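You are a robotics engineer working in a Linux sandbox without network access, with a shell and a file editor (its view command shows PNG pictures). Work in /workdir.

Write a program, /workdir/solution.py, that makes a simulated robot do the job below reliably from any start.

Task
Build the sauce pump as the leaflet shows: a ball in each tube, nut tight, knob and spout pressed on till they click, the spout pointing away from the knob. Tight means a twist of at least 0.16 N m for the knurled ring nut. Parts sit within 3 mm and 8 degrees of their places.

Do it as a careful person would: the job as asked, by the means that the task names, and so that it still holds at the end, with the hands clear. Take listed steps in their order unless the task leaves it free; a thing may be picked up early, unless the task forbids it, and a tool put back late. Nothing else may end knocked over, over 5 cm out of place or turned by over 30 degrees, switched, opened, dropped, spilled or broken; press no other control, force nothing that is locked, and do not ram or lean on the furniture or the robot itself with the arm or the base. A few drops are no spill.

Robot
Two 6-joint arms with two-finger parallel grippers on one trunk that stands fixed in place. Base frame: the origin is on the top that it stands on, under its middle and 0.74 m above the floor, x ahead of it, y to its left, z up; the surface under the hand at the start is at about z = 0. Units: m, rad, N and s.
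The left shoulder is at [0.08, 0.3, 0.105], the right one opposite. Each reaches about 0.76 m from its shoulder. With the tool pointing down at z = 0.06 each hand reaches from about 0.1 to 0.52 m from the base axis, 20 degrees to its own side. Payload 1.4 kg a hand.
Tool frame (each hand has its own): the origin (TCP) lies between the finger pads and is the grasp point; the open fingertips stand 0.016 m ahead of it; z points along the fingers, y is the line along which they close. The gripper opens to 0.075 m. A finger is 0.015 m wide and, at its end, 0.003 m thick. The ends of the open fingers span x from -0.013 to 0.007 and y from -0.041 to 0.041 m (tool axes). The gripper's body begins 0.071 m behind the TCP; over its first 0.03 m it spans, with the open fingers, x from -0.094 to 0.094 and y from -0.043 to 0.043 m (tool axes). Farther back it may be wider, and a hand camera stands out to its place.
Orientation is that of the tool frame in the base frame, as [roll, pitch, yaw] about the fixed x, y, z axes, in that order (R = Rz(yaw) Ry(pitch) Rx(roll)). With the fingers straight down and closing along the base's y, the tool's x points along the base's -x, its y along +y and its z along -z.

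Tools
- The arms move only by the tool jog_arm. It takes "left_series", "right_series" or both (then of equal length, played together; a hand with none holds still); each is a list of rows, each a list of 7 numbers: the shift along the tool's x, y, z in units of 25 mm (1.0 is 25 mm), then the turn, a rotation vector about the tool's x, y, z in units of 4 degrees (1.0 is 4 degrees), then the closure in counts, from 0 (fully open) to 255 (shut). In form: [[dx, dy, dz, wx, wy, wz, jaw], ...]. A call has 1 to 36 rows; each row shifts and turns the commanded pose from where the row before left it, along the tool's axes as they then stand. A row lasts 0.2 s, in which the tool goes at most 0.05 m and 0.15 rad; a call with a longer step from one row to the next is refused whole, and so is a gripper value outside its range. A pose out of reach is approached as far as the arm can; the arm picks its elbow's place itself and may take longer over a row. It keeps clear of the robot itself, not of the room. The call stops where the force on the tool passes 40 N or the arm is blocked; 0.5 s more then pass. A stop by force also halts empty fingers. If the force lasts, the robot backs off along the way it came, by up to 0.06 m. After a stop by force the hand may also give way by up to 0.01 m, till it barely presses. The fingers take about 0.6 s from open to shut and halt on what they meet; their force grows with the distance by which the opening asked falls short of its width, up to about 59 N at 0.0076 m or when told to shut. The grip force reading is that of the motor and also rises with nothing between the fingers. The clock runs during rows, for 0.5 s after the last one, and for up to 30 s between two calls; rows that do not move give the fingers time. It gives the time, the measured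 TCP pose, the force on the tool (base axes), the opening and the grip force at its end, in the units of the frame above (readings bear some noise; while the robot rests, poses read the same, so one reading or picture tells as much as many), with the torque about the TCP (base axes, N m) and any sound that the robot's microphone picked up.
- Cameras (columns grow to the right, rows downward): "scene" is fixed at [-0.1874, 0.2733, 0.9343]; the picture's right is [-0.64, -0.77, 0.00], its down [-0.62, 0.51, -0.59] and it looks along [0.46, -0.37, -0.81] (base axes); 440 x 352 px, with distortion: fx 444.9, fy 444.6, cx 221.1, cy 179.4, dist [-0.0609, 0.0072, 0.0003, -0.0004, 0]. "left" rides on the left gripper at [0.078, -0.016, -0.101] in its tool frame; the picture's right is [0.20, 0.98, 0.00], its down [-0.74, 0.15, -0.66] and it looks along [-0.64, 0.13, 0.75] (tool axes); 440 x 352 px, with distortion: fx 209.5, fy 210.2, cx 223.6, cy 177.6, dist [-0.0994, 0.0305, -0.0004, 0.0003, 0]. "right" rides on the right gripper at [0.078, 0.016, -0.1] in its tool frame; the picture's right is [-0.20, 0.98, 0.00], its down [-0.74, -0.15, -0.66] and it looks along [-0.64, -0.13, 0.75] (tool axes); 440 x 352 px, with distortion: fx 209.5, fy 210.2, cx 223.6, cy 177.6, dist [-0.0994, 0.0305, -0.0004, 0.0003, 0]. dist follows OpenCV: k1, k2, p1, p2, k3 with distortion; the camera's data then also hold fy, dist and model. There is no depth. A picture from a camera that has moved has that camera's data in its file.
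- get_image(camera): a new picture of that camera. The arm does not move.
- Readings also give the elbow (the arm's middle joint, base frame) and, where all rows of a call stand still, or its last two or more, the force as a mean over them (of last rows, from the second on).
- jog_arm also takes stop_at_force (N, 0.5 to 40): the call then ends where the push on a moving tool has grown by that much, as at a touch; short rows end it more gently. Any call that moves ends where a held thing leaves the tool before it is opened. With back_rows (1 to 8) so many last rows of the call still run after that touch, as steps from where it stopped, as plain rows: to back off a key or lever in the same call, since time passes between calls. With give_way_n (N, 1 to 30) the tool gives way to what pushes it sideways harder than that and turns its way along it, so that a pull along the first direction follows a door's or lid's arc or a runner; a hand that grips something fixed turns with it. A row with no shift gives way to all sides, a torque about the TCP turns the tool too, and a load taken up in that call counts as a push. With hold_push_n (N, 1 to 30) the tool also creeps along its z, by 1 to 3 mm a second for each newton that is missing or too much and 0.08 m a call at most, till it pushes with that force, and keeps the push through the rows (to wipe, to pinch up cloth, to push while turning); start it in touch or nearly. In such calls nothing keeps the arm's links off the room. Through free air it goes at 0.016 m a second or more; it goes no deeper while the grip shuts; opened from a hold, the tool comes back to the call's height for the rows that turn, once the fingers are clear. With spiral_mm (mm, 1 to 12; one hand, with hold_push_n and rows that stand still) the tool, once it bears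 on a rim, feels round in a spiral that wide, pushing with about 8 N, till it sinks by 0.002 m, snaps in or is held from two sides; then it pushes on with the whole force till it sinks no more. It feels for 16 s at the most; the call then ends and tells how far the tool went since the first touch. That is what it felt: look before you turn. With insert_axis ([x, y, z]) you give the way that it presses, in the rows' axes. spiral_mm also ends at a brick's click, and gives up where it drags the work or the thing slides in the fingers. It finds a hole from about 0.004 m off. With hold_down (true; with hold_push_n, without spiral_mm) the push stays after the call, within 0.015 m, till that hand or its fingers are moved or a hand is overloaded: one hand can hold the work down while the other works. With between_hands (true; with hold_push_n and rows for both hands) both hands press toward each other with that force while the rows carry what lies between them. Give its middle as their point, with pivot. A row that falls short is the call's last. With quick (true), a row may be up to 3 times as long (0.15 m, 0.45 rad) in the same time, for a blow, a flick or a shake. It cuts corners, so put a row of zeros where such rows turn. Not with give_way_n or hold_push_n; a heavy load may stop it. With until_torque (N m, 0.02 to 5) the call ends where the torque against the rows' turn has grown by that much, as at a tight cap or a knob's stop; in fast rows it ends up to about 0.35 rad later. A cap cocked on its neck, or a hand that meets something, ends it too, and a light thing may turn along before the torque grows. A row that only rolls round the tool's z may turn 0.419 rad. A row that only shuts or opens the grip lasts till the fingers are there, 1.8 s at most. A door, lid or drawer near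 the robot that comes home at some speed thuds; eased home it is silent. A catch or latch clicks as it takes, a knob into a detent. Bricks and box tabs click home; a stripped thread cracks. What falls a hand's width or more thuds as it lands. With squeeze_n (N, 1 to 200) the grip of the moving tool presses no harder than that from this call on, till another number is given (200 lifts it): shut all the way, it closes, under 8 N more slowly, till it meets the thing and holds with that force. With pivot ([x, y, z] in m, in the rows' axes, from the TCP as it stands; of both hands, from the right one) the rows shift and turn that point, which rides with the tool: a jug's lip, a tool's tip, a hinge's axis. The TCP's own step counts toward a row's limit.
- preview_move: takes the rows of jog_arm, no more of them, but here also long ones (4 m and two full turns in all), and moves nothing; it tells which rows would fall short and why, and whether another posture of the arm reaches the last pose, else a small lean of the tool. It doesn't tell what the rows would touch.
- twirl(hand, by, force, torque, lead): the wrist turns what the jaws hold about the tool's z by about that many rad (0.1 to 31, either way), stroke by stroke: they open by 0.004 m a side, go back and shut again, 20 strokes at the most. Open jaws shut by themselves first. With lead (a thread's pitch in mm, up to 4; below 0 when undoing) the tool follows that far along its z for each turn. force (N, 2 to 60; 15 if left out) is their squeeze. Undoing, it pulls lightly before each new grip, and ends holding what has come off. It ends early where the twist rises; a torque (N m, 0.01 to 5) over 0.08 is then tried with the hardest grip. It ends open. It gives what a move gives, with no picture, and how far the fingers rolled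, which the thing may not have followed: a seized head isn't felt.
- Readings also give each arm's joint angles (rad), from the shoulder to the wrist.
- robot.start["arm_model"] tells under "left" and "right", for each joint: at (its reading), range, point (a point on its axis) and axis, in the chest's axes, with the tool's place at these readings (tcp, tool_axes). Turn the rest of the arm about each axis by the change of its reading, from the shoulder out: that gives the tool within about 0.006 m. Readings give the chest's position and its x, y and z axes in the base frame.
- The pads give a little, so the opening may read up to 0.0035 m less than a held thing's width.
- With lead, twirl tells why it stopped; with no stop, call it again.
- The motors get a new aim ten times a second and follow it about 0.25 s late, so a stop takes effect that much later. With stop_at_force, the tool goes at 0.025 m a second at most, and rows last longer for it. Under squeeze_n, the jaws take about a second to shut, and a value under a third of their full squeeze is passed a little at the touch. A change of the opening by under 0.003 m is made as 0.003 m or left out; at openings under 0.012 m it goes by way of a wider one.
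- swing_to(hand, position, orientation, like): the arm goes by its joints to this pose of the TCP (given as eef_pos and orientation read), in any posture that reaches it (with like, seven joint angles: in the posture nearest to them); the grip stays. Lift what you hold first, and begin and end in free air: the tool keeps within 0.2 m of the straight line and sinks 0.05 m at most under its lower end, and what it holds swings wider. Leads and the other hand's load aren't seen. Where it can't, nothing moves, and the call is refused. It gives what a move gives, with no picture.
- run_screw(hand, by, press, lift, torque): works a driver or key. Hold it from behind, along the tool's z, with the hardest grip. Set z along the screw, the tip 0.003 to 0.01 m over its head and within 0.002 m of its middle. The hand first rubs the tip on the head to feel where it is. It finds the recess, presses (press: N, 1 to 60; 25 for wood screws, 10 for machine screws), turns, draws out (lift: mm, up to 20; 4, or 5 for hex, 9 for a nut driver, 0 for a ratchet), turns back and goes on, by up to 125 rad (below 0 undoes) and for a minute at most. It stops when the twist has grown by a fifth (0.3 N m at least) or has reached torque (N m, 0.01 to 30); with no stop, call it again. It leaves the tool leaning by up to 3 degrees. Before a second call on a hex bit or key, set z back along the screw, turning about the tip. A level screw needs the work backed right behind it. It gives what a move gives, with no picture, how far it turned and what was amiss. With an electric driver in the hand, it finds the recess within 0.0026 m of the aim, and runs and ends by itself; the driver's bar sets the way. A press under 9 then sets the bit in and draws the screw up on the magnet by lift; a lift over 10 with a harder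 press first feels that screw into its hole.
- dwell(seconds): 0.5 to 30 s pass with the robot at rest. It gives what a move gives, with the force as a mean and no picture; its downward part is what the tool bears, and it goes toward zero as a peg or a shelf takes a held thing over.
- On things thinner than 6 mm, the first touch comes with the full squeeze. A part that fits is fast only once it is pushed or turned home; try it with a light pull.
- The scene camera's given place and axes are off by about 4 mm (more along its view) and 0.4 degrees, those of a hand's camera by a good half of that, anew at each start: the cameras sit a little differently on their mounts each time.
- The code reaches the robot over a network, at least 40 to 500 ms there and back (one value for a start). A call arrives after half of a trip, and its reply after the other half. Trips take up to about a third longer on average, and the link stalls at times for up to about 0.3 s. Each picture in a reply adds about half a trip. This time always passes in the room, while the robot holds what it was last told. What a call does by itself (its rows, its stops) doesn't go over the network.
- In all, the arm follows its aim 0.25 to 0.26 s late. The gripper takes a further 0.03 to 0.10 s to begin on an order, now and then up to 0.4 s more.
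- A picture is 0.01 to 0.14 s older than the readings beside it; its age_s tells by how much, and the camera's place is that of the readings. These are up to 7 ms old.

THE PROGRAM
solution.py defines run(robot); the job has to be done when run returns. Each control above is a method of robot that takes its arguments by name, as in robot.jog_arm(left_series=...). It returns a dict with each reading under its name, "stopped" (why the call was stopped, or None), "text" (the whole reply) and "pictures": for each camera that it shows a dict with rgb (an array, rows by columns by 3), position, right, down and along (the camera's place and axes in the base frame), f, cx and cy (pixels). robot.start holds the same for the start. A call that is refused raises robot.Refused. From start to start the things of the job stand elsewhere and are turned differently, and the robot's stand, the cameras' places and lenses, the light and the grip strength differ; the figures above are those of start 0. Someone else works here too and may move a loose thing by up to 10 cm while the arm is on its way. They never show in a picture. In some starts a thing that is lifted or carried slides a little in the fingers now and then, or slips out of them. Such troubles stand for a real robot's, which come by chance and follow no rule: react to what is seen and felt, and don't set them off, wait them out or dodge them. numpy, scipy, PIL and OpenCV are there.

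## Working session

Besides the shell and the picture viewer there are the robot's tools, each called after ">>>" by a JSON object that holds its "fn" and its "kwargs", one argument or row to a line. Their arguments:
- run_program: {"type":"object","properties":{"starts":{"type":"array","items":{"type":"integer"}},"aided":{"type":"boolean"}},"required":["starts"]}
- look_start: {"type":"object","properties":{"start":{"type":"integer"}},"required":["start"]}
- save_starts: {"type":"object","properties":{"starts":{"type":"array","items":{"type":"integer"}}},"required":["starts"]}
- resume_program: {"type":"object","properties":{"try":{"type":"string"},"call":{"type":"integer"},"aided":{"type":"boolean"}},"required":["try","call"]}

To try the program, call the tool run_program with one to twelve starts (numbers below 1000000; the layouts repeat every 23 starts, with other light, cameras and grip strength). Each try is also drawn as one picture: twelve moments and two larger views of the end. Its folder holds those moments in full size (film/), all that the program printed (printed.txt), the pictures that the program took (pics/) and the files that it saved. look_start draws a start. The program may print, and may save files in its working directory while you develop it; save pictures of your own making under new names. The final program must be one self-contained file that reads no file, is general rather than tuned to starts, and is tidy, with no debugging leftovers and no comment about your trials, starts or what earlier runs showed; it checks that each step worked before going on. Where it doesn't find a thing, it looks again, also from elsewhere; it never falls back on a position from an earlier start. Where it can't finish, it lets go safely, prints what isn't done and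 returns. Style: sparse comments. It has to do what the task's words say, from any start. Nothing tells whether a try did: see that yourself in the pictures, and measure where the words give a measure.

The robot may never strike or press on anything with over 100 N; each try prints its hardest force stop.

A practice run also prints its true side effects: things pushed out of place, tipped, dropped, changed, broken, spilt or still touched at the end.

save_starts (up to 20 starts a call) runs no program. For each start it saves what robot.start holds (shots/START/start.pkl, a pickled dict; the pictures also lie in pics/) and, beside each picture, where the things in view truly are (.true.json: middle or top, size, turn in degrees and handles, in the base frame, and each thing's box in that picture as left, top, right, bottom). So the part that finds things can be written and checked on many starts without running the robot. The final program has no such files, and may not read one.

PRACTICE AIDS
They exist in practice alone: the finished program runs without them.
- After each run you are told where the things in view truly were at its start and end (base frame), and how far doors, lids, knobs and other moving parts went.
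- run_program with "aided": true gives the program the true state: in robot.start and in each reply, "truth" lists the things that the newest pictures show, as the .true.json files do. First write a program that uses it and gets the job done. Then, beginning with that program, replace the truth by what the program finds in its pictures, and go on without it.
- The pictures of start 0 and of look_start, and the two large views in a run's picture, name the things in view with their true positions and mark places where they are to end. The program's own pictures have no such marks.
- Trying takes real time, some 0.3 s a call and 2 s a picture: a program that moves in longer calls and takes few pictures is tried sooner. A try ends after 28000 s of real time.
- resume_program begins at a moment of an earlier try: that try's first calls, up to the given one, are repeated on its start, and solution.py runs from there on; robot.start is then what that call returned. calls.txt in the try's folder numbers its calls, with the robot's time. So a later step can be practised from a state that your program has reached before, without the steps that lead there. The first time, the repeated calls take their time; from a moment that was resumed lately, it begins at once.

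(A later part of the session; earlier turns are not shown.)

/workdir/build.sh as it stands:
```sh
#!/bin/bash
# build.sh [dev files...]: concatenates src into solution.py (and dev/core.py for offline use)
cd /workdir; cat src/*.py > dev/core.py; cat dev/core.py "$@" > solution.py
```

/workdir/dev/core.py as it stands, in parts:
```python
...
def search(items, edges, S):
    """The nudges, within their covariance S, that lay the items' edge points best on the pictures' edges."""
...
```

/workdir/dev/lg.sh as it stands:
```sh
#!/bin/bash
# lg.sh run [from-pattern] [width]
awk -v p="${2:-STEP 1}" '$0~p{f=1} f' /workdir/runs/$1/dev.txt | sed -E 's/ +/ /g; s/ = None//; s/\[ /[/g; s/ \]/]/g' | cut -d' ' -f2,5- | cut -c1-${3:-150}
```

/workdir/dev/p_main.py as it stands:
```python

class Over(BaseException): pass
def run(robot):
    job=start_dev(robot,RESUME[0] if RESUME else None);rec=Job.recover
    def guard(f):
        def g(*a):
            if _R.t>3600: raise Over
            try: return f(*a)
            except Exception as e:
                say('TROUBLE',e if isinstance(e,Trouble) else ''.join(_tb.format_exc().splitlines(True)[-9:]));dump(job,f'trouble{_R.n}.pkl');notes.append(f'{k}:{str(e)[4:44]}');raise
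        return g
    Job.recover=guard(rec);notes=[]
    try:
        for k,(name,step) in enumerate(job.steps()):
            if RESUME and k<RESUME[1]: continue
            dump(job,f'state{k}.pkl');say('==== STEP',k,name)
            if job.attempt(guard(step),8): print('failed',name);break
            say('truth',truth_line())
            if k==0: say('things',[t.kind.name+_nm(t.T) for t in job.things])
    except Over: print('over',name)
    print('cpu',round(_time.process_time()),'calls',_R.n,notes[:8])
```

```bash
cd /workdir; cat src/50_view*; cat mk.sh; ls dev/*.py | head -100; cat dev/ed.py
```

```text
# ---------------------------------------------------------------- pictures

ROWS = 250  # the gripper fills the rest of the picture
TAN = np.array([0.23, -0.09])  # how much redder and bluer than the table the board and the crock are


def pick(image, uv):
    flat = np.asarray(uv, np.float32).reshape(-1, 2)
    padded = np.resize(flat, (-(-len(flat) // 500) * 500, 2)).reshape(-1, 500, 2)
    values = cv2.remap(image, padded, None, cv2.INTER_LINEAR)
    return values.reshape(padded.size // 2, -1)[:len(flat)].reshape(*uv.shape[:-1], -1)


def doubled(n):
    """A direction without its sign."""
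    return np.stack([n[..., 0] ** 2 - n[..., 1] ** 2, 2 * n[..., 0] * n[..., 1]], -1)


def chroma(rgb):
    tone = np.log(rgb.astype(np.float32) + 8)
    return tone - tone[..., 1:2] * np.float32([1, 0, 1])


def oddness(tone, light, sample):
    """In standard deviations, how far each pixel's colour is from those of the sample, under the light round it."""
    X = np.dstack([tone, light])[sample][::1 + sample.sum() // 4000]
    if len(X) < 60:
        return np.full(sample.shape, np.inf, np.float32)
    middle, S = np.median(X, 0), np.diag([0.06, 0.4, 0.06, 0.4]) ** 2
    for _ in range(3):
        usual = X[((X - middle) @ np.linalg.inv(S) * (X - middle)).sum(1) < 9]
        middle, S = usual.mean(0), np.cov(usual.T) * 1.2 + np.diag([0.008, 0.07, 0.008, 0.02]) ** 2
    shade, slope = np.minimum(light - middle[3], 0.3), S[3, :3] / S[3, 3]
    S, slope[1] = S[:3, :3] - np.outer(slope, S[3, :3]), 1
    off = np.float32(tone - middle[:3] - shade[..., None] * slope)
    return np.sqrt(np.einsum("ijk,ijk->ij", off @ np.float32(np.linalg.inv(S)), off) / (1 + 3 * shade ** 2))


class View:
    """A picture of a hand camera. T is the camera's pose: x right, y down, z ahead."""

    def __init__(self, picture, arm, others):
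        self.rgb = np.array(picture["rgb"][:ROWS], np.uint8)
        self.f = np.array([picture["f"], picture.get("fy", picture["f"])])
        self.c = np.array([picture["cx"], picture["cy"]])
        self.k = np.asarray(picture.get("dist", np.zeros(5)), float)
        self.arm, self.q, self.way, self.others = arm, arm.q, arm.way, others
        self.T = arm.tool() @ arm.eye()
        self.fingers, self.shares = arm.fingers(), {}
        self.matte = np.zeros(self.rgb.shape[:2], np.uint8)
        self.mask_fingers()

    def part_from_ground(self, table, board):
        """Sets the matte: how surely each pixel shows neither the table nor the board."""
        tone = chroma(cv2.GaussianBlur(self.rgb, (0, 0), 0.8))
        light, hue = np.log(cv2.medianBlur(self.rgb[..., 1].copy(), 45) + np.float32(8)), (tone - table)[..., ::2]
        whole, slab, top = masks = np.zeros((3, *self.free.shape), np.uint8)
        height = BOARD.points[:, 2]
        for mask, part in zip(masks, (height < 1, height < 0.0101, abs(height - 0.01) < 1e-4)):
            self.cover(mask, put(inv(self.T) @ board, BOARD.points[part]), 1)
        whole, slab = (cv2.dilate(mask, np.ones((5, 5))) > 0 for mask in (whole, slab))
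        top = cv2.erode(top, np.ones((5, 5))) > 0
        odd = np.where(top, np.inf, oddness(tone, light, self.free & ~whole & (size(hue) < 0.1)))
        if whole.any():
            wood = oddness(tone, light, self.free & top & (size(hue - TAN) < 0.15))
            mixed = size(hue - np.clip(hue @ TAN / (TAN @ TAN), 0, 1.3)[..., None] * TAN) / 0.025
            odd = np.min([odd, np.where(whole, wood, np.inf), np.where(slab & ~top, mixed, np.inf)], 0)
        self.matte = np.uint8(np.clip((odd - 2.5) / 3, 0, 1) * 255)

    def mask_fingers(self, rim=7):
        taken = np.ones(self.rgb.shape[:2], np.uint8)
        taken[3:-2, 4:-3] = 0
        for shape, T in self.fingers:
            self.cover(taken, put(inv(self.arm.eye()) @ T, shape.P), rim, 1.4)
        self.free = taken == 0

    def cover(self, mask, P, rim, beyond=3.0):
        """Marks the hull of the points P, given in the camera's frame."""
        uv = self.lens(P[P[:, 2] > 0.01])
        uv = uv[(abs(uv - self.c) < beyond * self.c).all(1)]
        if len(uv):
            hull = cv2.convexHull(np.round(uv).astype(np.int32))
            cv2.fillConvexPoly(mask, hull, 1)
            cv2.polylines(mask, [hull], True, 1, rim)

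    @functools.lru_cache(8)
    def slopes(self, layer):
        """Gradients and grain of a layer of the picture.

        "fine": as it is; "coarse": without thin lines; "filled": without the gaps between thin lines; or its "matte".
        """
        rgb = cv2.medianBlur(self.rgb, 5) if layer == "coarse" else self.rgb
        tone = np.dstack([self.matte / np.float32(900)] * 3) if layer == "matte" else np.log(rgb.astype(np.float32) + 25)
        if layer == "filled":
            tone = cv2.GaussianBlur(np.dstack([tone.mean(2), 4 * (tone[..., 0] - tone[..., 1])]), (0, 0), 0.8)
            disc = cv2.getStructuringElement(cv2.MORPH_ELLIPSE, (11, 11))
            tone = np.dstack([cv2.morphologyEx(tone, way, disc) for way in (cv2.MORPH_CLOSE, cv2.MORPH_OPEN)])
        tone = cv2.GaussianBlur(tone, (0, 0), 0.7 if layer in ("fine", "coarse") else 1.2)
        gx, gy = (cv2.Sobel(tone, -1, *d, scale=0.125) for d in ((1, 0), (0, 1)))
        return gx, gy, 3 * float(np.sqrt(np.percentile((gx * gx + gy * gy)[::3, ::3].sum(2), 35))) + 0.009

    def edge_field(self, layer="fine"):
        """Direction and clearness of the edge at each pixel."""
        gx, gy, grain = self.slopes(layer)
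        xx, yy, xy = (np.einsum("ijk,ijk->ij", a, b) for a, b in ((gx, gx), (gy, gy), (gx, gy)))
        return np.dstack([xx - yy, 2 * xy]) * (self.free / (xx + yy + grain ** 2))[..., None]

    def lens(self, Q):
        (k1, k2, p1, p2, _), (fx, fy), (cx, cy) = self.k.tolist(), self.f.tolist(), self.c.tolist()
        depth = np.maximum(Q[..., 2], 1e-3)
        x, y = Q[..., 0] / depth, Q[..., 1] / depth
        r2 = np.minimum(x * x + y * y, 4)
        bulge = 1 + (k1 + k2 * r2) * r2 + 2 * (p2 * x + p1 * y)
        return np.stack([(x * bulge + p2 * r2) * fx + cx, (y * bulge + p1 * r2) * fy + cy], -1)

    def rays(self, uv):
        matrix = np.array([[self.f[0], 0, self.c[0]], [0, self.f[1], self.c[1]], [0, 0, 1]])
        x = cv2.undistortPoints(np.array(uv, float)[:, None], matrix, self.k)[:, 0]
        return np.c_[x, np.ones(len(x))] @ self.T[:3, :3].T

    def project(self, P):
        return self.lens((P - self.T[:3, 3]) @ self.T[:3, :3])

    def sees(self, uv):
        h, w = self.free.shape
        return self.free[np.clip(uv[..., 1] + 0.5, 0, h - 1).astype(int), np.clip(uv[..., 0] + 0.5, 0, w - 1).astype(int)]

    def hidden(self, P, others):
        hidden = np.zeros(len(P), bool)
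        for shape, T in others:
            back = inv(T)
            hidden[~hidden] = shape.hides(put(back, self.T[:3, 3]), put(back, P[~hidden]))
        return hidden

    def visible_edges(self, shape, T, others):
        i = shape.edges(put(inv(T), self.T[:3, 3]))
        return i[~self.hidden(put(T, shape.P[i]), others + self.others)]

    def trace(self, shape, T, i):
        """For the edge points i: pixels, normals, lengths in pixels, and how a nudge moves them along the normals."""
        P = put(T, shape.P[i])
        uv = self.project(P)
        slope = (self.project(P[:, None] + np.eye(3) * 1e-5) - uv[:, None]) / 1e-5
        along = ((shape.tangent[i] @ T[:3, :3].T)[..., None] * slope).sum(1)
        n = unit(along[:, ::-1] * [-1, 1])
        g = (slope * n[:, None]).sum(2)
        return uv, n, np.minimum(size(along) * shape.length[i], 4), np.c_[g, np.cross(P - T[:3, 3], g)]

    def seek(self, uv, n, reach, layer):
        """Along each normal, the offset of the likeliest edge and how clear that is."""
        s = np.arange(-reach - 0.5, reach + 0.6, 0.5)
        spots = (uv[:, None] + s[None, :, None] * n[:, None]).astype(np.float32)
        gx, gy, grain = self.slopes(layer)
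        gx, gy = (cv2.remap(g, spots, None, cv2.INTER_CUBIC) for g in (gx, gy))
        across = ((gx * n[:, 0, None, None] + gy * n[:, 1, None, None]) ** 2).sum(2)
        along = (gx * gx + gy * gy).sum(2) - across
        e = np.sqrt(across)
        peak = (e[:, 1:-1] >= e[:, :-2]) & (e[:, 1:-1] > e[:, 2:]) & self.sees(spots[:, 1:-1])
        clear = (np.maximum(across - 3 * along, 0) / (across + grain ** 2))[:, 1:-1] * peak
        i, j = np.arange(len(uv)), (clear * e[:, 1:-1] ** 0.3 * np.exp(-(s[1:-1] / reach) ** 2)).argmax(1)
        a, b, c = e[i, j], e[i, j + 1], e[i, j + 2]
        return s[j + 1] + 0.25 * np.clip((a - c) / np.minimum(a - 2 * b + c, -1e-9), -1, 1), clear[i, j]

    def blob(self, uv, n, seen):
        """As seek does, for a small round thing that mirrors the table and so has no clear outline."""
        start = centre = (uv.min(0) + uv.max(0)) / 2
        radius = size(uv - centre).mean()
        disc = grid(*[np.linspace(-1.8, 1.8, 19)] * 2)
        for _ in range(4):
            spots = centre + disc * radius
            shown = self.sees(spots)
            matte = pick(self.matte, spots)[:, 0] / 255 * shown
            weight = matte * np.clip(1.4 - size(disc), 0, 0.5)
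            centre = centre + radius * weight @ disc / (weight.sum() + 1)
        clear = matte[size(disc) < 0.65].mean() - 0.7 * matte[size(disc) > 1.45].mean()
        clear = 0.7 * max(clear, 0) * shown[size(disc) < 1].mean() ** 3 * min(self.glint(centre, radius) / 0.25, 1)
        return n[seen] @ (centre - start), clear

    def glints(self):
        """How much each pixel outshines those round it."""
        tone = cv2.GaussianBlur(np.log(self.rgb[..., 1] + np.float32(12)), (0, 0), 0.6)
        return cv2.morphologyEx(tone, cv2.MORPH_TOPHAT, np.ones((5, 5)))

    def glint(self, centre, radius):
        disc = grid(*[np.arange(-16, 17)] * 2)
        return pick(self.glints, np.round(centre) + disc[size(disc) < 0.9 * radius + 1]).max()

    def evidence(self, shape, T, i, reach):
        """Linear equations for the nudge that fits the edge points i: slopes, offsets, weights, length in view."""
        uv, n, length, J = self.trace(shape, T, i)
        seen = self.sees(uv)
        if not seen.any():
            return J[seen], length[seen], length[seen], 0.0
        if shape.layer == "matte":
            offset, clear = self.blob(uv, n, seen)
        else:
            offset, clear = self.seek(uv[seen], n[seen], reach, shape.layer)
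        return J[seen], offset, clear * length[seen], length[seen].sum()

    def confirms(self, shape, T, i):
        """How many pixels of outline are found at the edge points i, and how many are in view."""
        _, offset, weight, length = self.evidence(shape, T, i, 2)
        return np.array([weight @ np.exp(-(offset / 1.5) ** 2), length])


def search(items, edges, S):
    """The nudges, within their covariance S, that lay the items' edge points best on the pictures' edges."""
    picked, metric, total = [], np.zeros_like(S), 1e-9
    for k, ((view, shape, T, _), i) in enumerate(zip(items, edges)):
        uv, n, length, J = view.trace(shape, T, i)
        seen = length * view.sees(uv)
        metric[6 * k:6 * k + 6, 6 * k:6 * k + 6] = J.T @ (J * seen[:, None])
        total += seen.sum()
        picked.append((shape.P[i], doubled(n), length * (abs(uv - view.c) < view.c + 30).all(1)))
    values, axes = np.linalg.eigh(S)
    root = axes * np.sqrt(np.maximum(values, 0))
    values, axes = np.linalg.eigh(root.T @ metric @ root / total)
    pixels, root = np.sqrt(values[values > 0.3]), root @ axes[:, values > 0.3]
    blur = size(pixels)
    if blur < 1.6:
        return np.zeros((len(items), 6)), blur
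    share = 260 / (sum(length.sum() for _, _, length in picked) + 1e-9)
    chosen = [RANDOM.random(len(length)) < length * share for _, _, length in picked]
    coarse = blur > 4 and any(shape.radius > 0.2 for _, shape, _, _ in items)
    sources = [(view, "coarse" if coarse else shape.layer) for view, shape, _, _ in items]
    fields = {source: source[0].edge_field(source[1]) for source in set(sources)}
    z = RANDOM.normal(0, 1.25, (3000 if blur > 8 else 800, len(pixels)))
    for sigma, keep in ((6, 60), (4, 40), (2.5, 25), (1.6, 12), (1.0, 1)):
        if sigma > 0.75 * blur + 0.5:
            continue
        blurred = {source: cv2.GaussianBlur(field, (0, 0), sigma) for source, field in fields.items()}
        x, score = (z @ root.T).reshape(len(z), -1, 6), np.zeros(len(z))
        for k, ((view, _, T, _), (P, want, length), i) in enumerate(zip(items, picked, chosen)):
            if i.any():
                uv = view.lens(put(inv(view.T) @ nudge(T, x[:, k]), P[i]))
                weight = np.maximum(length[i], 1 / share)[:, None] / total
                score += (pick(blurred[sources[k]], uv) * want[i] * weight).sum((1, 2)) * max(sigma, 1.5)
        best = z[np.argsort(0.006 * (z * z).sum(1) - score)[:keep]]
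        step = np.minimum(0.5 * sigma / pixels, 0.4)
        z = np.vstack([best, best[RANDOM.integers(keep, size=500)] + RANDOM.normal(0, step, (500, len(step)))])
    return (root @ z[0]).reshape(-1, 6), blur


def fit(items, S):
    """Fits items (view, shape, pose, what may hide it) whose nudges have the joint covariance S.

    Returns for each its nudge, information matrix and vector, the share of its outline found, that outline's length
    in pixels, and lastly how many pixels the search had to span.
    """
    n = len(items)
    edges = [view.visible_edges(shape, T, others) for view, shape, T, others in items]
    x, blur = search(items, edges, S)
    H, g, traced = np.zeros((n, 6, 6)), np.zeros((n, 6)), np.zeros((n, 6))
    levers = [lever(-T[:3, :3] @ shape.middle) for _, shape, T, _ in items]
    flaws = np.array([G @ np.diag(np.repeat([0.0003, 0.003], 3) ** 2) @ G.T for G in levers])
    for reach in (3, 2.5, 2, 1.5, 1.5) if blur > 0.8 else (2, 1.5, 1.5):
        rows = []
        for k, (view, shape, T, others) in enumerate(items):
            if size((x[k] - traced[k]) * np.repeat([1, 0.04], 3)) > 0.003:
                edges[k], traced[k] = view.visible_edges(shape, nudge(T, x[k]), others), x[k]
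            J, offset, weight, length = view.evidence(shape, nudge(T, x[k]), edges[k], reach)
            rows.append((J, offset + J @ x[k], weight, length))
        for _ in range(4):
            for k, (J, offset, weight, _) in enumerate(rows):
                w = 0.6 * weight / (1 + ((J @ x[k] - offset) * 2.5 / reach) ** 2) ** 2
                H[k], g[k] = J.T @ (J * w[:, None]), J.T @ (w * offset)
            damp = np.linalg.inv(np.eye(6) + H @ flaws)
            H, g = damp @ H, (damp @ g[..., None])[..., 0]
            x = (S @ np.linalg.solve(np.eye(6 * n) + block_diag(*H) @ S, g.ravel())).reshape(n, 6)
    found = np.array([(weight * np.exp(-(J @ y - offset) ** 2)).sum() for y, (J, offset, weight, _) in zip(x, rows)])
    length = np.array([row[3] for row in rows])
    return x, H, g, found / np.maximum(length, 1), length, blur


#!/bin/bash
# mk.sh [run-folder step]: dev build, optionally resuming from a saved state
cd /workdir; if [ -n "$1" ]; then echo "RESUME=('/workdir/runs/$1/state$2.pkl',$2)" > dev/_r.py; grep "STEP $2 " runs/$1/dev.txt; else echo "RESUME=None" > dev/_r.py; fi
./build.sh dev/log.py dev/trace.py dev/_r.py ${MAIN:-dev/p_main.py}
dev/_m.py
dev/_r.py
dev/_t.py
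dev/ba.py
dev/ba2.py
dev/bd.py
dev/big.py
dev/bl.py
dev/bl2.py
dev/boxcal.py
dev/bs.py
dev/cal_cache.py
dev/cand_037.py
dev/cc.py
dev/cc2.py
dev/ce.py
dev/core.py
dev/crops.py
dev/cs.py
dev/e1.py
dev/e2.py
dev/ed.py
dev/em.py
dev/em2.py
dev/fake.py
dev/fallback_029.py
dev/fc.py
dev/fg.py
dev/fing.py
dev/fing2.py
dev/fr.py
dev/fr2.py
dev/geo.py
dev/gl.py
dev/h1.py
dev/h2.py
dev/h3.py
dev/hx.py
dev/hx2.py
dev/ie.py
dev/kin.py
dev/kp.py
dev/lagscan.py
dev/lead.py
dev/log.py
dev/mass.py
dev/ms.py
dev/mv.py
dev/nutlog.py
dev/nutraw.py
dev/off.py
dev/ov.py
dev/p_dith.py
dev/p_exp.py
dev/p_fric.py
dev/p_grip.py
dev/p_main.py
dev/p_press.py
dev/p_self.py
dev/p_survey.py
dev/p_trunk.py
dev/pe.py
dev/pl.py
dev/pl2.py
dev/pn.py
dev/pro.py
dev/rc.py
dev/rp.py
dev/rv.py
dev/s1.py
dev/s2.py
dev/s3.py
dev/s4.py
dev/s5.py
dev/s6.py
dev/s7.py
dev/sc.py
dev/self2.py
dev/self_ev.py
dev/sh.py
dev/shapes0.py
dev/sl.py
dev/sp.py
dev/sp2.py
dev/spb.py
dev/spf.py
dev/t1.py
dev/t2.py
dev/tk.py
dev/tr.py
dev/trace.py
dev/tt.py
dev/util.py
dev/x_knob.py
dev/x_nut.py
import glob
def path(f): return glob.glob(f'/workdir/src/{f}_*.py')[0] if f.isdigit() else '/workdir/'+f
def sub(f,a,b):
    f=path(f);s=open(f).read()
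    if s.count(a)!=1: print('FAILED',f,repr(a[:70]),s.count(a));return
    open(f,'w').write(s.replace(a,b))
def cut(f,a,b,new):
    f=path(f);s=open(f).read();assert s.count(a)==1,(f,a,s.count(a));i=s.index(a);j=s.index(b,i+1) if b else len(s);open(f,'w').write(s[:i]+new+s[j:])
```

```bash
cd /workdir; dev/lg.sh 049_start372 "STEP 5" 200 | head -70; cat dev/log.py; cat dev/rv.py | head -30; cat dev/h3.py
```

```text
162 ==== STEP 5 plunger
165 plan plunger seat 6 = (right T[0. 1.7 101.]l150y90 . 0.032 seat 2) T[0. 1.7 101.]l150y90
165 > pick right plunger T[0. 1.7 101.]l150y90 . 0.032
167 look right plunger = True leaf+96 lid+44 plun+54/0.3mm P0
167 reconsider plunger = False
169 reach T[365.7 88.5 120.1]l150y-119 0.002 miss [0. -0.1 -1.4] bias [1. -0. -7. 2. -2. -1.]
170 look right plunger = True leaf+95 lid+45 plun+51/0.2mm P0
173 reach T[371.1 98.1 101.1]l150y-119 0.001 miss [-0.5 -0.7 0.3] bias [-1. -3. 3. -5. -1. -0.]
174 look right plunger = True leaf+96 lid+42 plun+59/0.2mm P0
175 set_jaw 0 200 w 10.5
177 look right plunger = True leaf+97 lid+44 plun+36/17.2mm P0 held T[64.4 3.1 81.]l141y91
177 plan plunger seat 20 = (right T[0.2 0.3 103.6]l141y91 . 0.000 seat 2) T[0.2 0.3 103.6]l141y91
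177 > lower right seat 2
179 look right plunger leaf+90 knob+59 lid+35 P22 held T[64.4 3.2 81.]l141y91
179 REFIT crock 0.22>0.81 [1.9 1.7 0. 0. -0. -0.1]
183 reach T[338.2 -121.9 247.2]l141y-152 0.001 miss [0.2 0.2 -0.6] bias [-2. -1. 2. 25. -4. -3.]
184 look right plunger leaf+91 croc+75 knob+59 lid+40 body+38 spou+46 P52 held T[64.4 3.2 81.]l141y91
184 > sink right seat 2 0.035 0.003
184 height right seat 2 = 0.047
185 height right seat 2 = 0.036
185 sink right seat 2 0.035 0.003 = True
185 > sink right seat 2 0 0.006
185 height right seat 2 = 0.036
186 height right seat 2 = 0.026
187 height right seat 2 = 0.025
188 wiggle right T[337.6 -122.7 223.7]l141y-152 0.002 0 0 2
188 height right seat 2 = 0.017
189 height right seat 2 = 0.002
190 height right seat 2 = -0.000
190 sink right seat 2 0 0.006 = True
190 > release right 0.024
191 set_jaw 0.024 w 24.5
193 look right plunger leaf+90 boar+68 croc+53 knob+53 lid+47 body+43 spou+39 P41
193 presence . plunger . = -0.167
193 > look_over plunger T[338. -123.1 90.6]l0y117
195 look right plunger leaf+92 croc+63 body+52 nut+54 P49
195 presence . plunger . = -0.248
195 TROUBLE the plunger is not in its place
196 > look_over plunger T[337.5 -123.2 90.6]l0y117
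198 look right plunger leaf+95 croc+73 lid+46 body+49 nut+59 coll+74 P60
198 > locate plunger . (. 0.130)
198 best_guess plunger . plunger (. 0.130) . = (0.000 0.000 None 0.000)
200 look right None leaf+95 croc+47 knob+56 lid+51 body+42 coll+58 P45
200 best_guess plunger . plunger (. 0.130) . = (0.000 0.000 None 0.000)
202 look right None leaf+79 boar+61 knob+52 lid+34 body+33 nut+46 coll+63 spou+28 P28
202 best_guess plunger . plunger (. 0.130) . = (0.000 0.000 None 0.000)
205 look left None boar+61 croc+39 knob+63 body+50 nut+59 spou+38 P43
205 best_guess plunger . plunger (. 0.130) . = (0.000 0.000 None 0.000)
207 look left None boar+62 croc+46 knob+55 body+41 nut+60 spou+36 P44
207 best_guess plunger . plunger (. 0.169) . = (0.000 0.000 None 0.000)
209 look left None boar+62 croc+64 knob+55 lid+47 body+53 plun-8 nut+65 coll+75 spou+33 P58
209 best_guess plunger . plunger (. 0.220) . = (0.000 0.000 None 0.000)
212 look right None leaf+84 boar+74 knob+58 coll+62 spou+36 P0
212 best_guess plunger . plunger (. 0.286) . = (0.000 0.000 None 0.000)
214 look right None boar+70 knob+40 coll+55 coll+55 spou+30 P0
214 best_guess plunger . plunger (. 0.371) . = (0.021 0.174 T[14.5 -168. 40.2]l106y13 0.100)
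216 look right None lid+41 nut+58 P0
216 best_guess plunger . plunger (. 0.483) . = (0.000 0.000 None 0.000)
218 look right None boar+63 coll+61 P0
218 best_guess plunger . plunger (. 0.627) . = (0.132 0.222 T[426.8 -738.9 11.7]l59y135 0.100)
221 look left None lid+64 P0
221 best_guess plunger . plunger (. 0.816) . = (0.074 0.234 T[239.2 503.8 12.2]l76y93 0.100)
223 look left None lid+71 P0
223 best_guess plunger . plunger (. 1.060) . = (0.081 0.246 T[354.7 528.9 20.8]l95y-77 0.100)
226 look right None boar+70 coll+55 P0
226 !! locate the plunger is not to be found
226 TROUBLE the plunger is not to be found
228 > look_over plunger T[337.5 -123.2 90.6]l0y117
230 look right plunger leaf+95 boar+47 croc+49 knob+46 body+50 coll+57 coll+57 spou+40 P49
230 > locate plunger . (. 0.130)

import pickle as _pk, time as _time, traceback as _tb, os as _os
np.set_printoptions(precision=3,suppress=True,linewidth=200)
class Logged:
    def __init__(s,robot):
        s.r=robot; s.start=robot.start; s.Refused=robot.Refused; s.f=open('log.pkl','wb'); s.n=0; s.t=0; s.truth={}; s.put('start',{},robot.start)
    def put(s,n,a,r):
        s.t=r.get('time',s.t)
        if r.get('pictures') and r.get('truth') is not None: s.last=r['truth']
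        r=dict(r); r['pictures']={k:{**p,'rgb':cv2.imencode('.png',np.asarray(p['rgb'],np.uint8)[:(400 if k=='scene' else ROWS)])[1]} for k,p in (r.get('pictures') or {}).items()}
        _pk.dump((n,a,r),s.f); s.f.flush()
    def __getattr__(s,n):
        def f(**a):
            r=getattr(s.r,n)(**a); s.n+=1; s.put(n,a,r); return r
        return f
KINDS={'sauce crock':CROCK,'pump body':BODY,'plunger':PLUNGER,'pump lid':LID,'knurled ring nut':NUT,'portion collar':COLLAR,'pump knob':KNOB,'valve ball':BALL,'parts board':BOARD,'leaflet':LEAFLET,'pump spring':SPRING,'pump spout':SPOUT}
def tpose(o): return shift(*o['centre'][:2],o['foot_top_z'][0])@about(2,np.radians(o['yaw']))
def _named():
    D={k:v for k,v in globals().items() if isinstance(v,(type,Kind,Shape))}
    for k,v in list(D.items()):
        if isinstance(v,Kind):
            D[k+'.shape']=v.shape
            for i,h in enumerate([*v.holds,*v.turning]): D[f'{k}.h{i}']=h
    for k in ('FINGERS','STOUT_FINGERS'):
        for i,h in enumerate(globals()[k]): D[f'{k}{i}']=h
    return D
def dump(job,path):
    ids={id(v):k for k,v in _named().items() if not(isinstance(v,type) and v.__module__!=Kind.__module__)};ids[id(job.robot)]='robot'
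    class P(_pk.Pickler):
        def persistent_id(s,o): return ids.get(id(o))
    views,job.views=job.views,job.views[-2:]
    with open(path,'wb') as f: P(f).dump(job)
    job.views=views
def undump(path,robot):
    D=_named();D['robot']=robot
    class U(_pk.Unpickler):
        def persistent_load(s,k): return D[k]
    return U(open(path,'rb')).load()
"""rebuild the views of a run around a dumped job"""
from sh import *
def views_from(run,j,n0,n1):
    L=load('/workdir/runs/'+run);S={s[0]:s for s in shots(run)};V=[]
    for n,(f,a,r) in enumerate(L[:n1+1]):
        if f in('jog_arm','swing_to'):
            for arm in j.arms: arm.read(r)
        if f=='get_image' and n>=n0 and n in S:
            arm=j.arms[a['camera']=='right'];v=View(r['pictures'][arm.name],arm,j.other(arm).solids());v.T=S[n][1];v.n=n;v.truth=r.get('truth');V.append(v)
    j.part_from_ground(V);return V
class Th:
    def __init__(s,k,T): s.kind,s.T=k,T
    def where(s): return s.T
"""hunt test on calibrated logs: true finds vs best false find"""
from rp import *
import sys,time
KS=[globals()[k] for k in sys.argv[1].split(',')] if sys.argv[1]!='all' else (CROCK, KNOB, LID, BODY, PLUNGER, NUT, COLLAR, SPOUT, SPRING, BALL)
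for a in sys.argv[2:]:
    t0=time.time();L=load(f'/workdir/runs/{a}');tr=logtruth(L);sc=Scout(Stub(L));out=[]
    for o in tr:
        if o['tilt']<3 and KINDS[o['name']] not in (SPRING,BALL): sc.add(KINDS[o['name']],tpose(o),resting(.0005,.006))
    for v in replay(L,sc):
        if v.arm.first_view is None: v.arm.first_view=v;v.arm.usable=True;sc.sight_fingers(v)
        sc.observe(v,sc.things);sc.views.append(v)
        if len(sc.views)==18: break
    sc.review(sc.views);sc.note_table();sc.part_from_ground(sc.views)
    order=[LEAFLET,BOARD,CROCK, KNOB, LID, BODY, PLUNGER, NUT, COLLAR, SPOUT, SPRING, BALL]
    sc.things=[t for t in sc.things if t.kind not in KS]
    for kind in KS:
        O=[o for o in tr if KINDS[o['name']] is kind];s_=kind.name[:3]
        for k in range(len(O)+1):
            s,sup,T,_=sc.best_guess(kind,sc.views,None,None,count=6000 if kind.lathed else 14000)
            if T is None: s_+=' none';continue
            c=put(T,kind.shape.middle);e=min([size(c[:2]-o['centre'][:2]) for o in O],default=1)*1000
            ok=e<(12 if kind is SPOUT else 6)
            s_+=f" {'' if ok else 'x' if k==len(O) else 'XX'}{s*100:.0f}/{sup*100:.0f}"+('' if ok else f'@{c[0]*1000:.0f},{c[1]*1000:.0f}l{np.degrees(lean(T)):.0f}')
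            if not ok and k<len(O) and kind is BALL:
                cl=[Clues(v,kind,sc.things,sc.table[v.arm]) for v in sc.views];s_+=str((merit(cl,np.array([tpose(o) for o in O]),1.2)*100).round())
            if ok: sc.rest(sc.add(kind,T,resting(0)),T,.003)
        out.append(s_)
    print(a[9:],' | '.join(out),round(time.time()-t0),flush=True)
```

```bash
cd /workdir; K=plunger dev/py pn.py 049_start372 174 177 179 184; cat dev/py; cat dev/sh.py; cat dev/util.py; cat dev/core.py | head -5; cat dev/trace.py | head -80
```

```text
#!/bin/bash
cd /workdir/dev; OMP_NUM_THREADS=1 OPENBLAS_NUM_THREADS=1 PYTHONPATH=/workdir/dev:$PYTHONPATH exec python "$@"
"""sh.py run n1 n2 ... : overlay of believed things on the pictures at those calls (last fit); -z crop zoom"""
from rp import *
import sys
def shots(run):
    f=open(f'/workdir/runs/{run}/shots.pkl','rb');S=[]
    while True:
        try:S.append(pickle.load(f))
        except Exception:break
    return S
BY={k.name:k for k in KINDS.values()}
class A0: pass
def mkview(pic,T):
    v=View.__new__(View);v.rgb=pic['rgb'];v.f=np.array([pic['f'],pic.get('fy',pic['f'])]);v.c=np.array([pic['cx'],pic['cy']]);v.k=np.asarray(pic['dist'],float);v.T=T;v.others=[];v.free=np.ones(v.rgb.shape[:2],bool);return v
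if __name__=='__main__':
    a=sys.argv[1:];opt={x[1]:x[2:] for x in a if x[0]=='-'};a=[x for x in a if x[0]!='-']
    run=a[0];L=load('/workdir/runs/'+run);S=shots(run);ims=[]
    fx=float(opt.get('x',1.5));box=[int(x) for x in opt['c'].split(',')] if 'c' in opt else None
    for n in map(int,a[1:]):
        pic=list(L[n][2]['pictures'].values())[0]
        s=[s for s in S if s[0]==n]
        if s and 'r' not in opt:
            s=s[0 if 'f' in opt else -1];v=mkview(pic,s[1]);im=overlay(v,[(BY[k].shape,T) for k,T in s[2]],fx)
        else: im=cv2.resize(pic['rgb'],None,fx=fx,fy=fx,interpolation=cv2.INTER_CUBIC)
        if box: im=im[int(box[1]*fx):int(box[3]*fx),int(box[0]*fx):int(box[2]*fx)]
        ims.append(label(im,n))
    sheet(ims,int(opt.get('n',2)))
import sys,os,pickle,cv2,numpy as np,glob
np.set_printoptions(precision=4,suppress=True,linewidth=170)
def load(run):
    if isinstance(run,int): run=glob.glob(f'/workdir/runs/{run:03d}_*')[0]
    f=open(run+'/log.pkl','rb');L=[]
    while True:
        try: L.append(pickle.load(f))
        except (EOFError,pickle.UnpicklingError): break
        for p in ((L[-1][2] or {}).get('pictures') or {}).values():
            if p['rgb'].ndim<3: p['rgb']=cv2.imdecode(p['rgb'],1)
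    return L
def sheet(ims,n,name='a',fx=1):
    ims=[cv2.resize(i,None,fx=fx,fy=fx,interpolation=cv2.INTER_CUBIC if fx>1 else cv2.INTER_AREA) if fx!=1 else i for i in ims]
    H=max(i.shape[0] for i in ims);W=max(i.shape[1] for i in ims)
    ims=[cv2.copyMakeBorder(i,0,H-i.shape[0],0,W-i.shape[1],cv2.BORDER_CONSTANT) for i in ims]
    while len(ims)%n: ims.append(np.zeros_like(ims[0]))
    cv2.imwrite(f'/workdir/v/{name}.png',np.vstack([np.hstack(ims[i:i+n]) for i in range(0,len(ims),n)])[:,:,::-1])
def label(im,t):
    im=np.ascontiguousarray(im).copy();cv2.putText(im,str(t),(2,11),0,0.4,(255,255,0),1,cv2.LINE_AA);return im
"""Builds the sauce pump.

The hand cameras fit the outlines of the parts. One Kalman filter holds the parts' places together with the
errors of the arms, so every picture also calibrates the arm that took it. Lengths are in m, shapes in mm.
"""

_out=None;_R=None;_depth=[0]
def say(*a):
    global _out
    if _out is None: _out=open('dev.txt','w')
    print(f'{_R.n:4d} {_R.t:6.1f} {_time.process_time():5.1f}',' '*_depth[0],*a,file=_out,flush=True)
def _nm(o):
    if isinstance(o,Thing): return o.kind.name
    if isinstance(o,(Kind,Arm)): return o.name
    if isinstance(o,(float,np.floating)): return f'{o:.3f}'
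    if isinstance(o,(int,bool,np.bool_,np.integer,str)) or o is None: return str(o)
    if isinstance(o,tuple): return '('+' '.join(map(_nm,o))+')'
    if isinstance(o,np.ndarray) and o.shape==(4,4): return f'T{(o[:3,3]*1000).round(1)}l{np.degrees(lean(o)):.0f}y{np.degrees(yaw(o)):.0f}'
    if isinstance(o,Seat): return 'seat' if o.base else 'spare'
    return '.'
def _wrap(cls,name,after=None,enter=False):
    f=getattr(cls,name)
    def g(s,*a,**k):
        if enter: say('>',name,*map(_nm,a))
        _depth[0]+=1
        try: r=f(s,*a,**k)
        except Trouble as e:
            _depth[0]-=1
            if not getattr(e,'told',0): say('!!',name,e);e.told=1
            raise
        _depth[0]-=1
        if not enter or r is not None: say(name,*map(_nm,a),'=',_nm(r),*(after(s,r,*a) if after else ()))
        return r
    setattr(cls,name,g)
_sup={};_fit=fit
def fit(items,S):
    r=_fit(items,S)
    for it,x,s,l in zip(items,r[0],r[3],r[4]): _sup[it[1]]=(s,l,size(x[:3])*1000,r[5])
    return r
_obs=Belief.observe
def _observe(s,view,things,sure=0):
    _sup.clear();r=_obs(s,view,things,sure)
    if not sure: view.note=getattr(view,'note','')+' '+' '.join(f"{t.kind.name[:4]}{'+' if ok else '-'}{_sup[t.kind.shape][0]*100:.0f}"+(f'/{_sup[t.kind.shape][2]:.1f}mm' if len(things)==1 else '') for t,ok in r.items())
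    if not hasattr(view,'n'): view.n=_R.n
    _pk.dump((view.n,view.T,[(t.kind.name,t.where()) for t in s.things],view.free.shape),_shots);_shots.flush()
    return r
Belief.observe=_observe
_wrap(Scout,"look",lambda s,r,*a:[getattr(s.views[-1],'note',''),f'P{s.share(s.views[-1],s.pump())[0]*100:.0f}',*(['held',_nm(a[0].held.T)] if a[0].held else [])])
_wrap(Scout,'best_guess');_wrap(Belief,'calibrate',lambda s,r,V:[round(sum(v.found for v in V)),sum(v.found>0 for v in V),len(V)]);_wrap(Planner,'plan',lambda s,r,*a:[_nm(r[1])])
_wrap(Arm,'reach',lambda s,r,T,*a:['miss',(gap(s.tool(),T)[:3]*1000).round(1),'bias',(s.bias*1000).round()])
_wrap(Arm,'set_jaw',lambda s,r,*a:['w',round(s.width*1000,1)])
_wrap(Hands,'height');_wrap(Scout,'presence');_wrap(Scout,'reconsider');_wrap(Hands,'stroke');_wrap(Hands,'wiggle');_wrap(Job,'tube_holds');_wrap(Planner,'round_grip',lambda s,r,*a:[_nm(r[2][0]),len(r[2]),r[1].cost] if r[0] else []);_wrap(Hands,'swivel');_wrap(Job,'peer',enter=True);_wrap(Scout,'look_over',enter=True)
for _n in ('inspect','swing','draw_near'): _wrap(Job,_n,enter=True)
for _n in ('locate','pick','lower','sink','release','press'):
    if hasattr(Hands,_n): _wrap(Hands,_n,enter=True)
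_rf=Belief.refit
def _refit(s,view,things,*a,**k):
    b=s.share(view,things)[0];T=things[0].T;r=_rf(s,view,things,*a,**k)
    if r: say('REFIT',things[0].kind.name,f'{b:.2f}>{s.share(view,things)[0]:.2f}',(gap(T,things[0].T)*[1000,1000,1000,57,57,57]).round(1))
    _pk.dump((view.n if hasattr(view,'n') else _R.n,view.T,[(t.kind.name,t.where()) for t in s.things],view.free.shape),_shots)
    return r
Belief.refit=_refit
_read=Arm.read
def _rd(s,reply):
    _read(s,reply)
    if _R and (reply.get('stopped') or any(w in reply['text'].lower() for w in ('sound','click','thud','hear','crack'))): say('TEXT',reply.get('stopped'),[l for l in reply['text'].splitlines() if l.startswith('heard')])
Arm.read=_rd
def start_dev(robot,resume=None):
    global _R,_shots
    _R=Logged(robot);_shots=open('shots.pkl','wb')
    return Job(_R) if resume is None else undump(resume,_R)
def truth_line():
    return ' | '.join(f"{KINDS[o['name']].name} {o['centre'][:2]} {o['foot_top_z']} y{o['yaw']:.0f} t{o['tilt']}" for o in getattr(_R,'last',[]) if o['name'] in KINDS and o['foot_top_z'][1]>.012 and KINDS[o['name']] not in(LEAFLET,BOARD) and any(size(np.subtract(o['centre'],p['centre'])[:2])<.08 for p in _R.last if p['name']=='sauce crock'))
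```

View /tmp/cs.png

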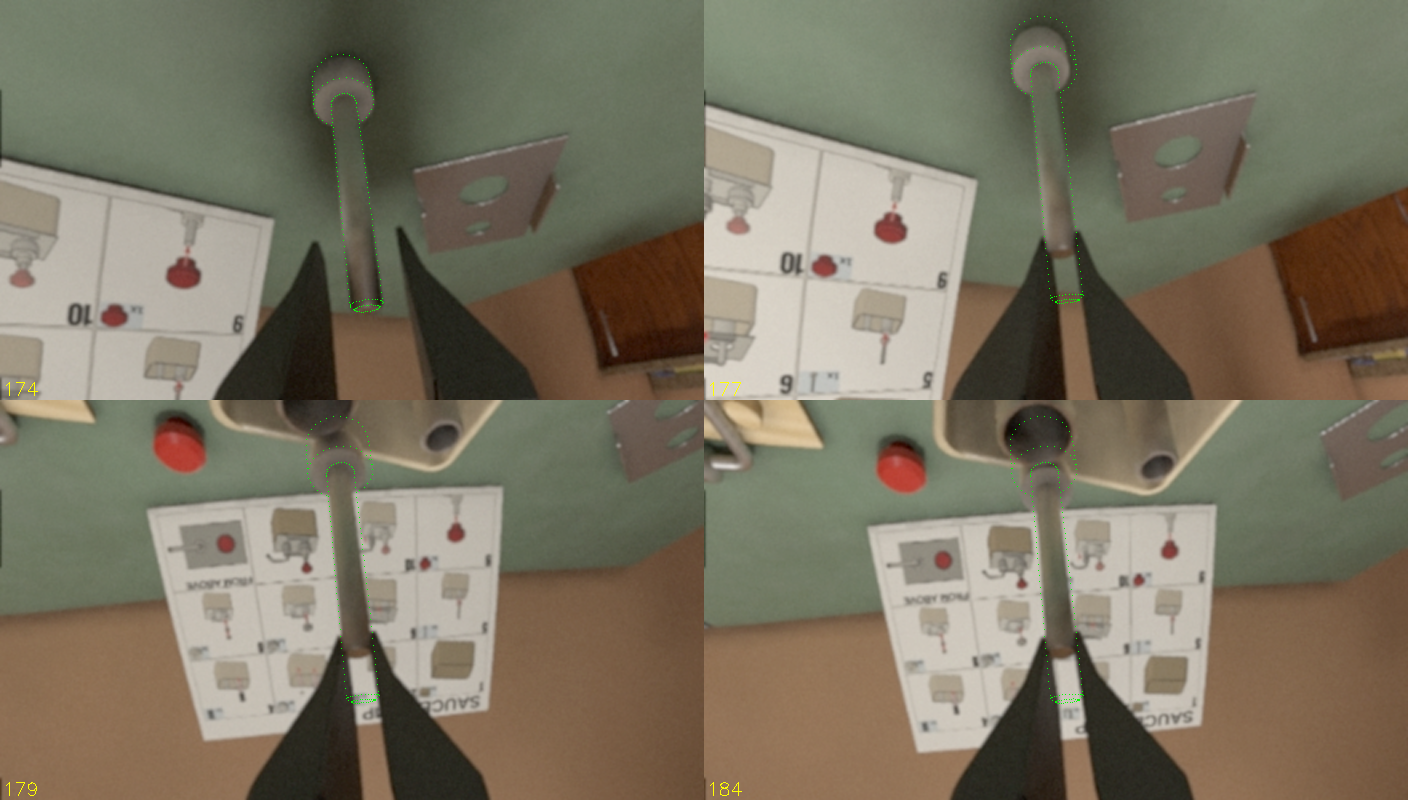

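```bash
cd /workdir; cat > /tmp/st.py <<'E'
import glob,re,collections
S=collections.defaultdict(list)
for f in sorted(glob.glob('/workdir/runs/04[4-9]_*/dev.txt')):
    L=[re.sub(' +',' ',l.strip()).split(' ',3) for l in open(f)]
    L=[(l[0],l[3]) for l in L if len(l)>3 and l[0].isdigit()]
    cur=None
    for n,l in L:
        if l.startswith('> lower') and 'seat' in l: cur=[None,[],n]
        elif cur is not None:
            m=re.match(r'look \w+ (\w+) (= (\w+) )?.*held',l)
            if m:
                cur[0]=m[1];s=re.search(m[1][:4]+r'\+(\d+)/([\d.]+)',l);cur[1].append(int(s[1]) if s else 0)
            m=re.match(r'REFIT (\w+) \S+>(\S+)',l)
            if m and m[1]==cur[0]: cur[1][-1]=int(float(m[2])*100)
            if l.startswith('> sink'):
                S[cur[0]].append((f.split('/')[3][-3:],cur[2],cur[1]));cur=None
for k,v in S.items():
    print(k,len(v),'never',[(a,b) for a,b,c in v if not any(c)][:14],'last0',sum(c[-1]==0 for a,b,c in v))
print([c for a,b,c in S['plunger']])
E
python /tmp/st.py; cat dev/fake.py | head -40
```

```text
knob 24 never [] last0 0
spout 24 never [] last0 0
collar 46 never [] last0 0
body 24 never [('360', '75'), ('363', '63'), ('365', '60'), ('368', '64'), ('376', '75')] last0 5
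ball 48 never [('347', '136'), ('347', '157'), ('357', '102'), ('357', '139'), ('358', '92'), ('358', '119'), ('359', '100'), ('359', '139'), ('360', '114'), ('360', '164'), ('361', '117'), ('361', '139'), ('362', '95'), ('362', '124')] last0 48
spring 24 never [('347', '211'), ('357', '162'), ('358', '143'), ('359', '179'), ('360', '196'), ('361', '167'), ('362', '152'), ('363', '163'), ('364', '160'), ('365', '187'), ('366', '148'), ('367', '198'), ('368', '145'), ('369', '152')] last0 24
plunger 23 never [('372', '177')] last0 1
lid 22 never [] last0 0
nut 22 never [] last0 0
[[54, 55], [50, 55], [43, 44, 44], [57, 58], [61, 59, 62, 61], [60, 62, 63], [50, 56], [52, 54, 56, 55], [55, 57], [56, 55], [47, 51, 50, 52], [50, 55], [54, 56, 55, 56], [45, 48, 44, 48], [59, 61, 62, 61], [0, 0], [52, 55], [47, 47, 51, 51], [54, 54, 52, 56], [38, 42], [57, 58, 57], [56, 61], [62, 62, 61, 61]]
"""kinematic stand-in for the robot, to catch errors before a real run"""
from util import *
import core as C, json
from scipy.spatial.transform import Rotation as Ro
class Fake:
    class Refused(Exception): pass
    def __init__(s,n):
        s.start=pickle.load(open(f'/workdir/shots/{n}/start.pkl','rb'));s.t=0;s.w={}
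        D=[]
        for f in glob.glob(f'/workdir/shots/{n}/pics/*.true.json'):
            t=json.load(open(f));D+=t if isinstance(t,list) else t['things']
        s.start['truth']=s.truth=D;s.T={};s.M={}
        for h in ('left','right'):
            s.T[h]=C.pose(s.start[h+'_eef_pos'],Ro.from_euler('xyz',s.start[h+'_orientation']).as_matrix());s.M[h]=C.inv(s.T[h])@C.seen_pose(s.start['pictures'][h]);s.w[h]=.075
    def rep(s):
        r=dict(stopped=None,text='',time=s.t,pictures={})
        for h,T in s.T.items(): r.update({h+'_eef_pos':T[:3,3].tolist(),h+'_orientation':Ro.from_matrix(T[:3,:3]).as_euler('xyz').tolist(),h+'_gripper_width':s.w[h],h+'_wrist_torque':[0,0,0],h+'_joint angles':[0]*7})
        return r
    def swing_to(s,hand,position,orientation,like=None): s.T[hand]=C.pose(position,Ro.from_euler('xyz',orientation).as_matrix());s.t+=1;return s.rep()
    def jog_arm(s,**k):
        for h in s.T:
            for r in k.get(h+'_series',[]):
                r=np.array(r);assert C.size(r[:3])<=2 and C.size(r[3:6])*np.radians(4)<=.15
                s.T[h]=s.T[h]@C.nudge(np.eye(4),r[:6]*np.repeat([.025,np.radians(4)],3));s.t+=.2;s.w[h]=.075*(1-r[6]/255)
        s.t+=.8;return s.rep()
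    def get_image(s,camera):
        T=s.T[camera]@s.M[camera];s.t+=.4
        return dict(truth=s.truth,pictures={camera:{**s.start['pictures'][camera],'position':T[:3,3],'right':T[:3,0],'down':T[:3,1],'along':T[:3,2]}})
if __name__=='__main__':
    import runpy,sys,os;os.chdir('/tmp');r=Fake(int(sys.argv[1]));runpy.run_path('/workdir/solution.py')['run'](r);print('time',r.t)
```

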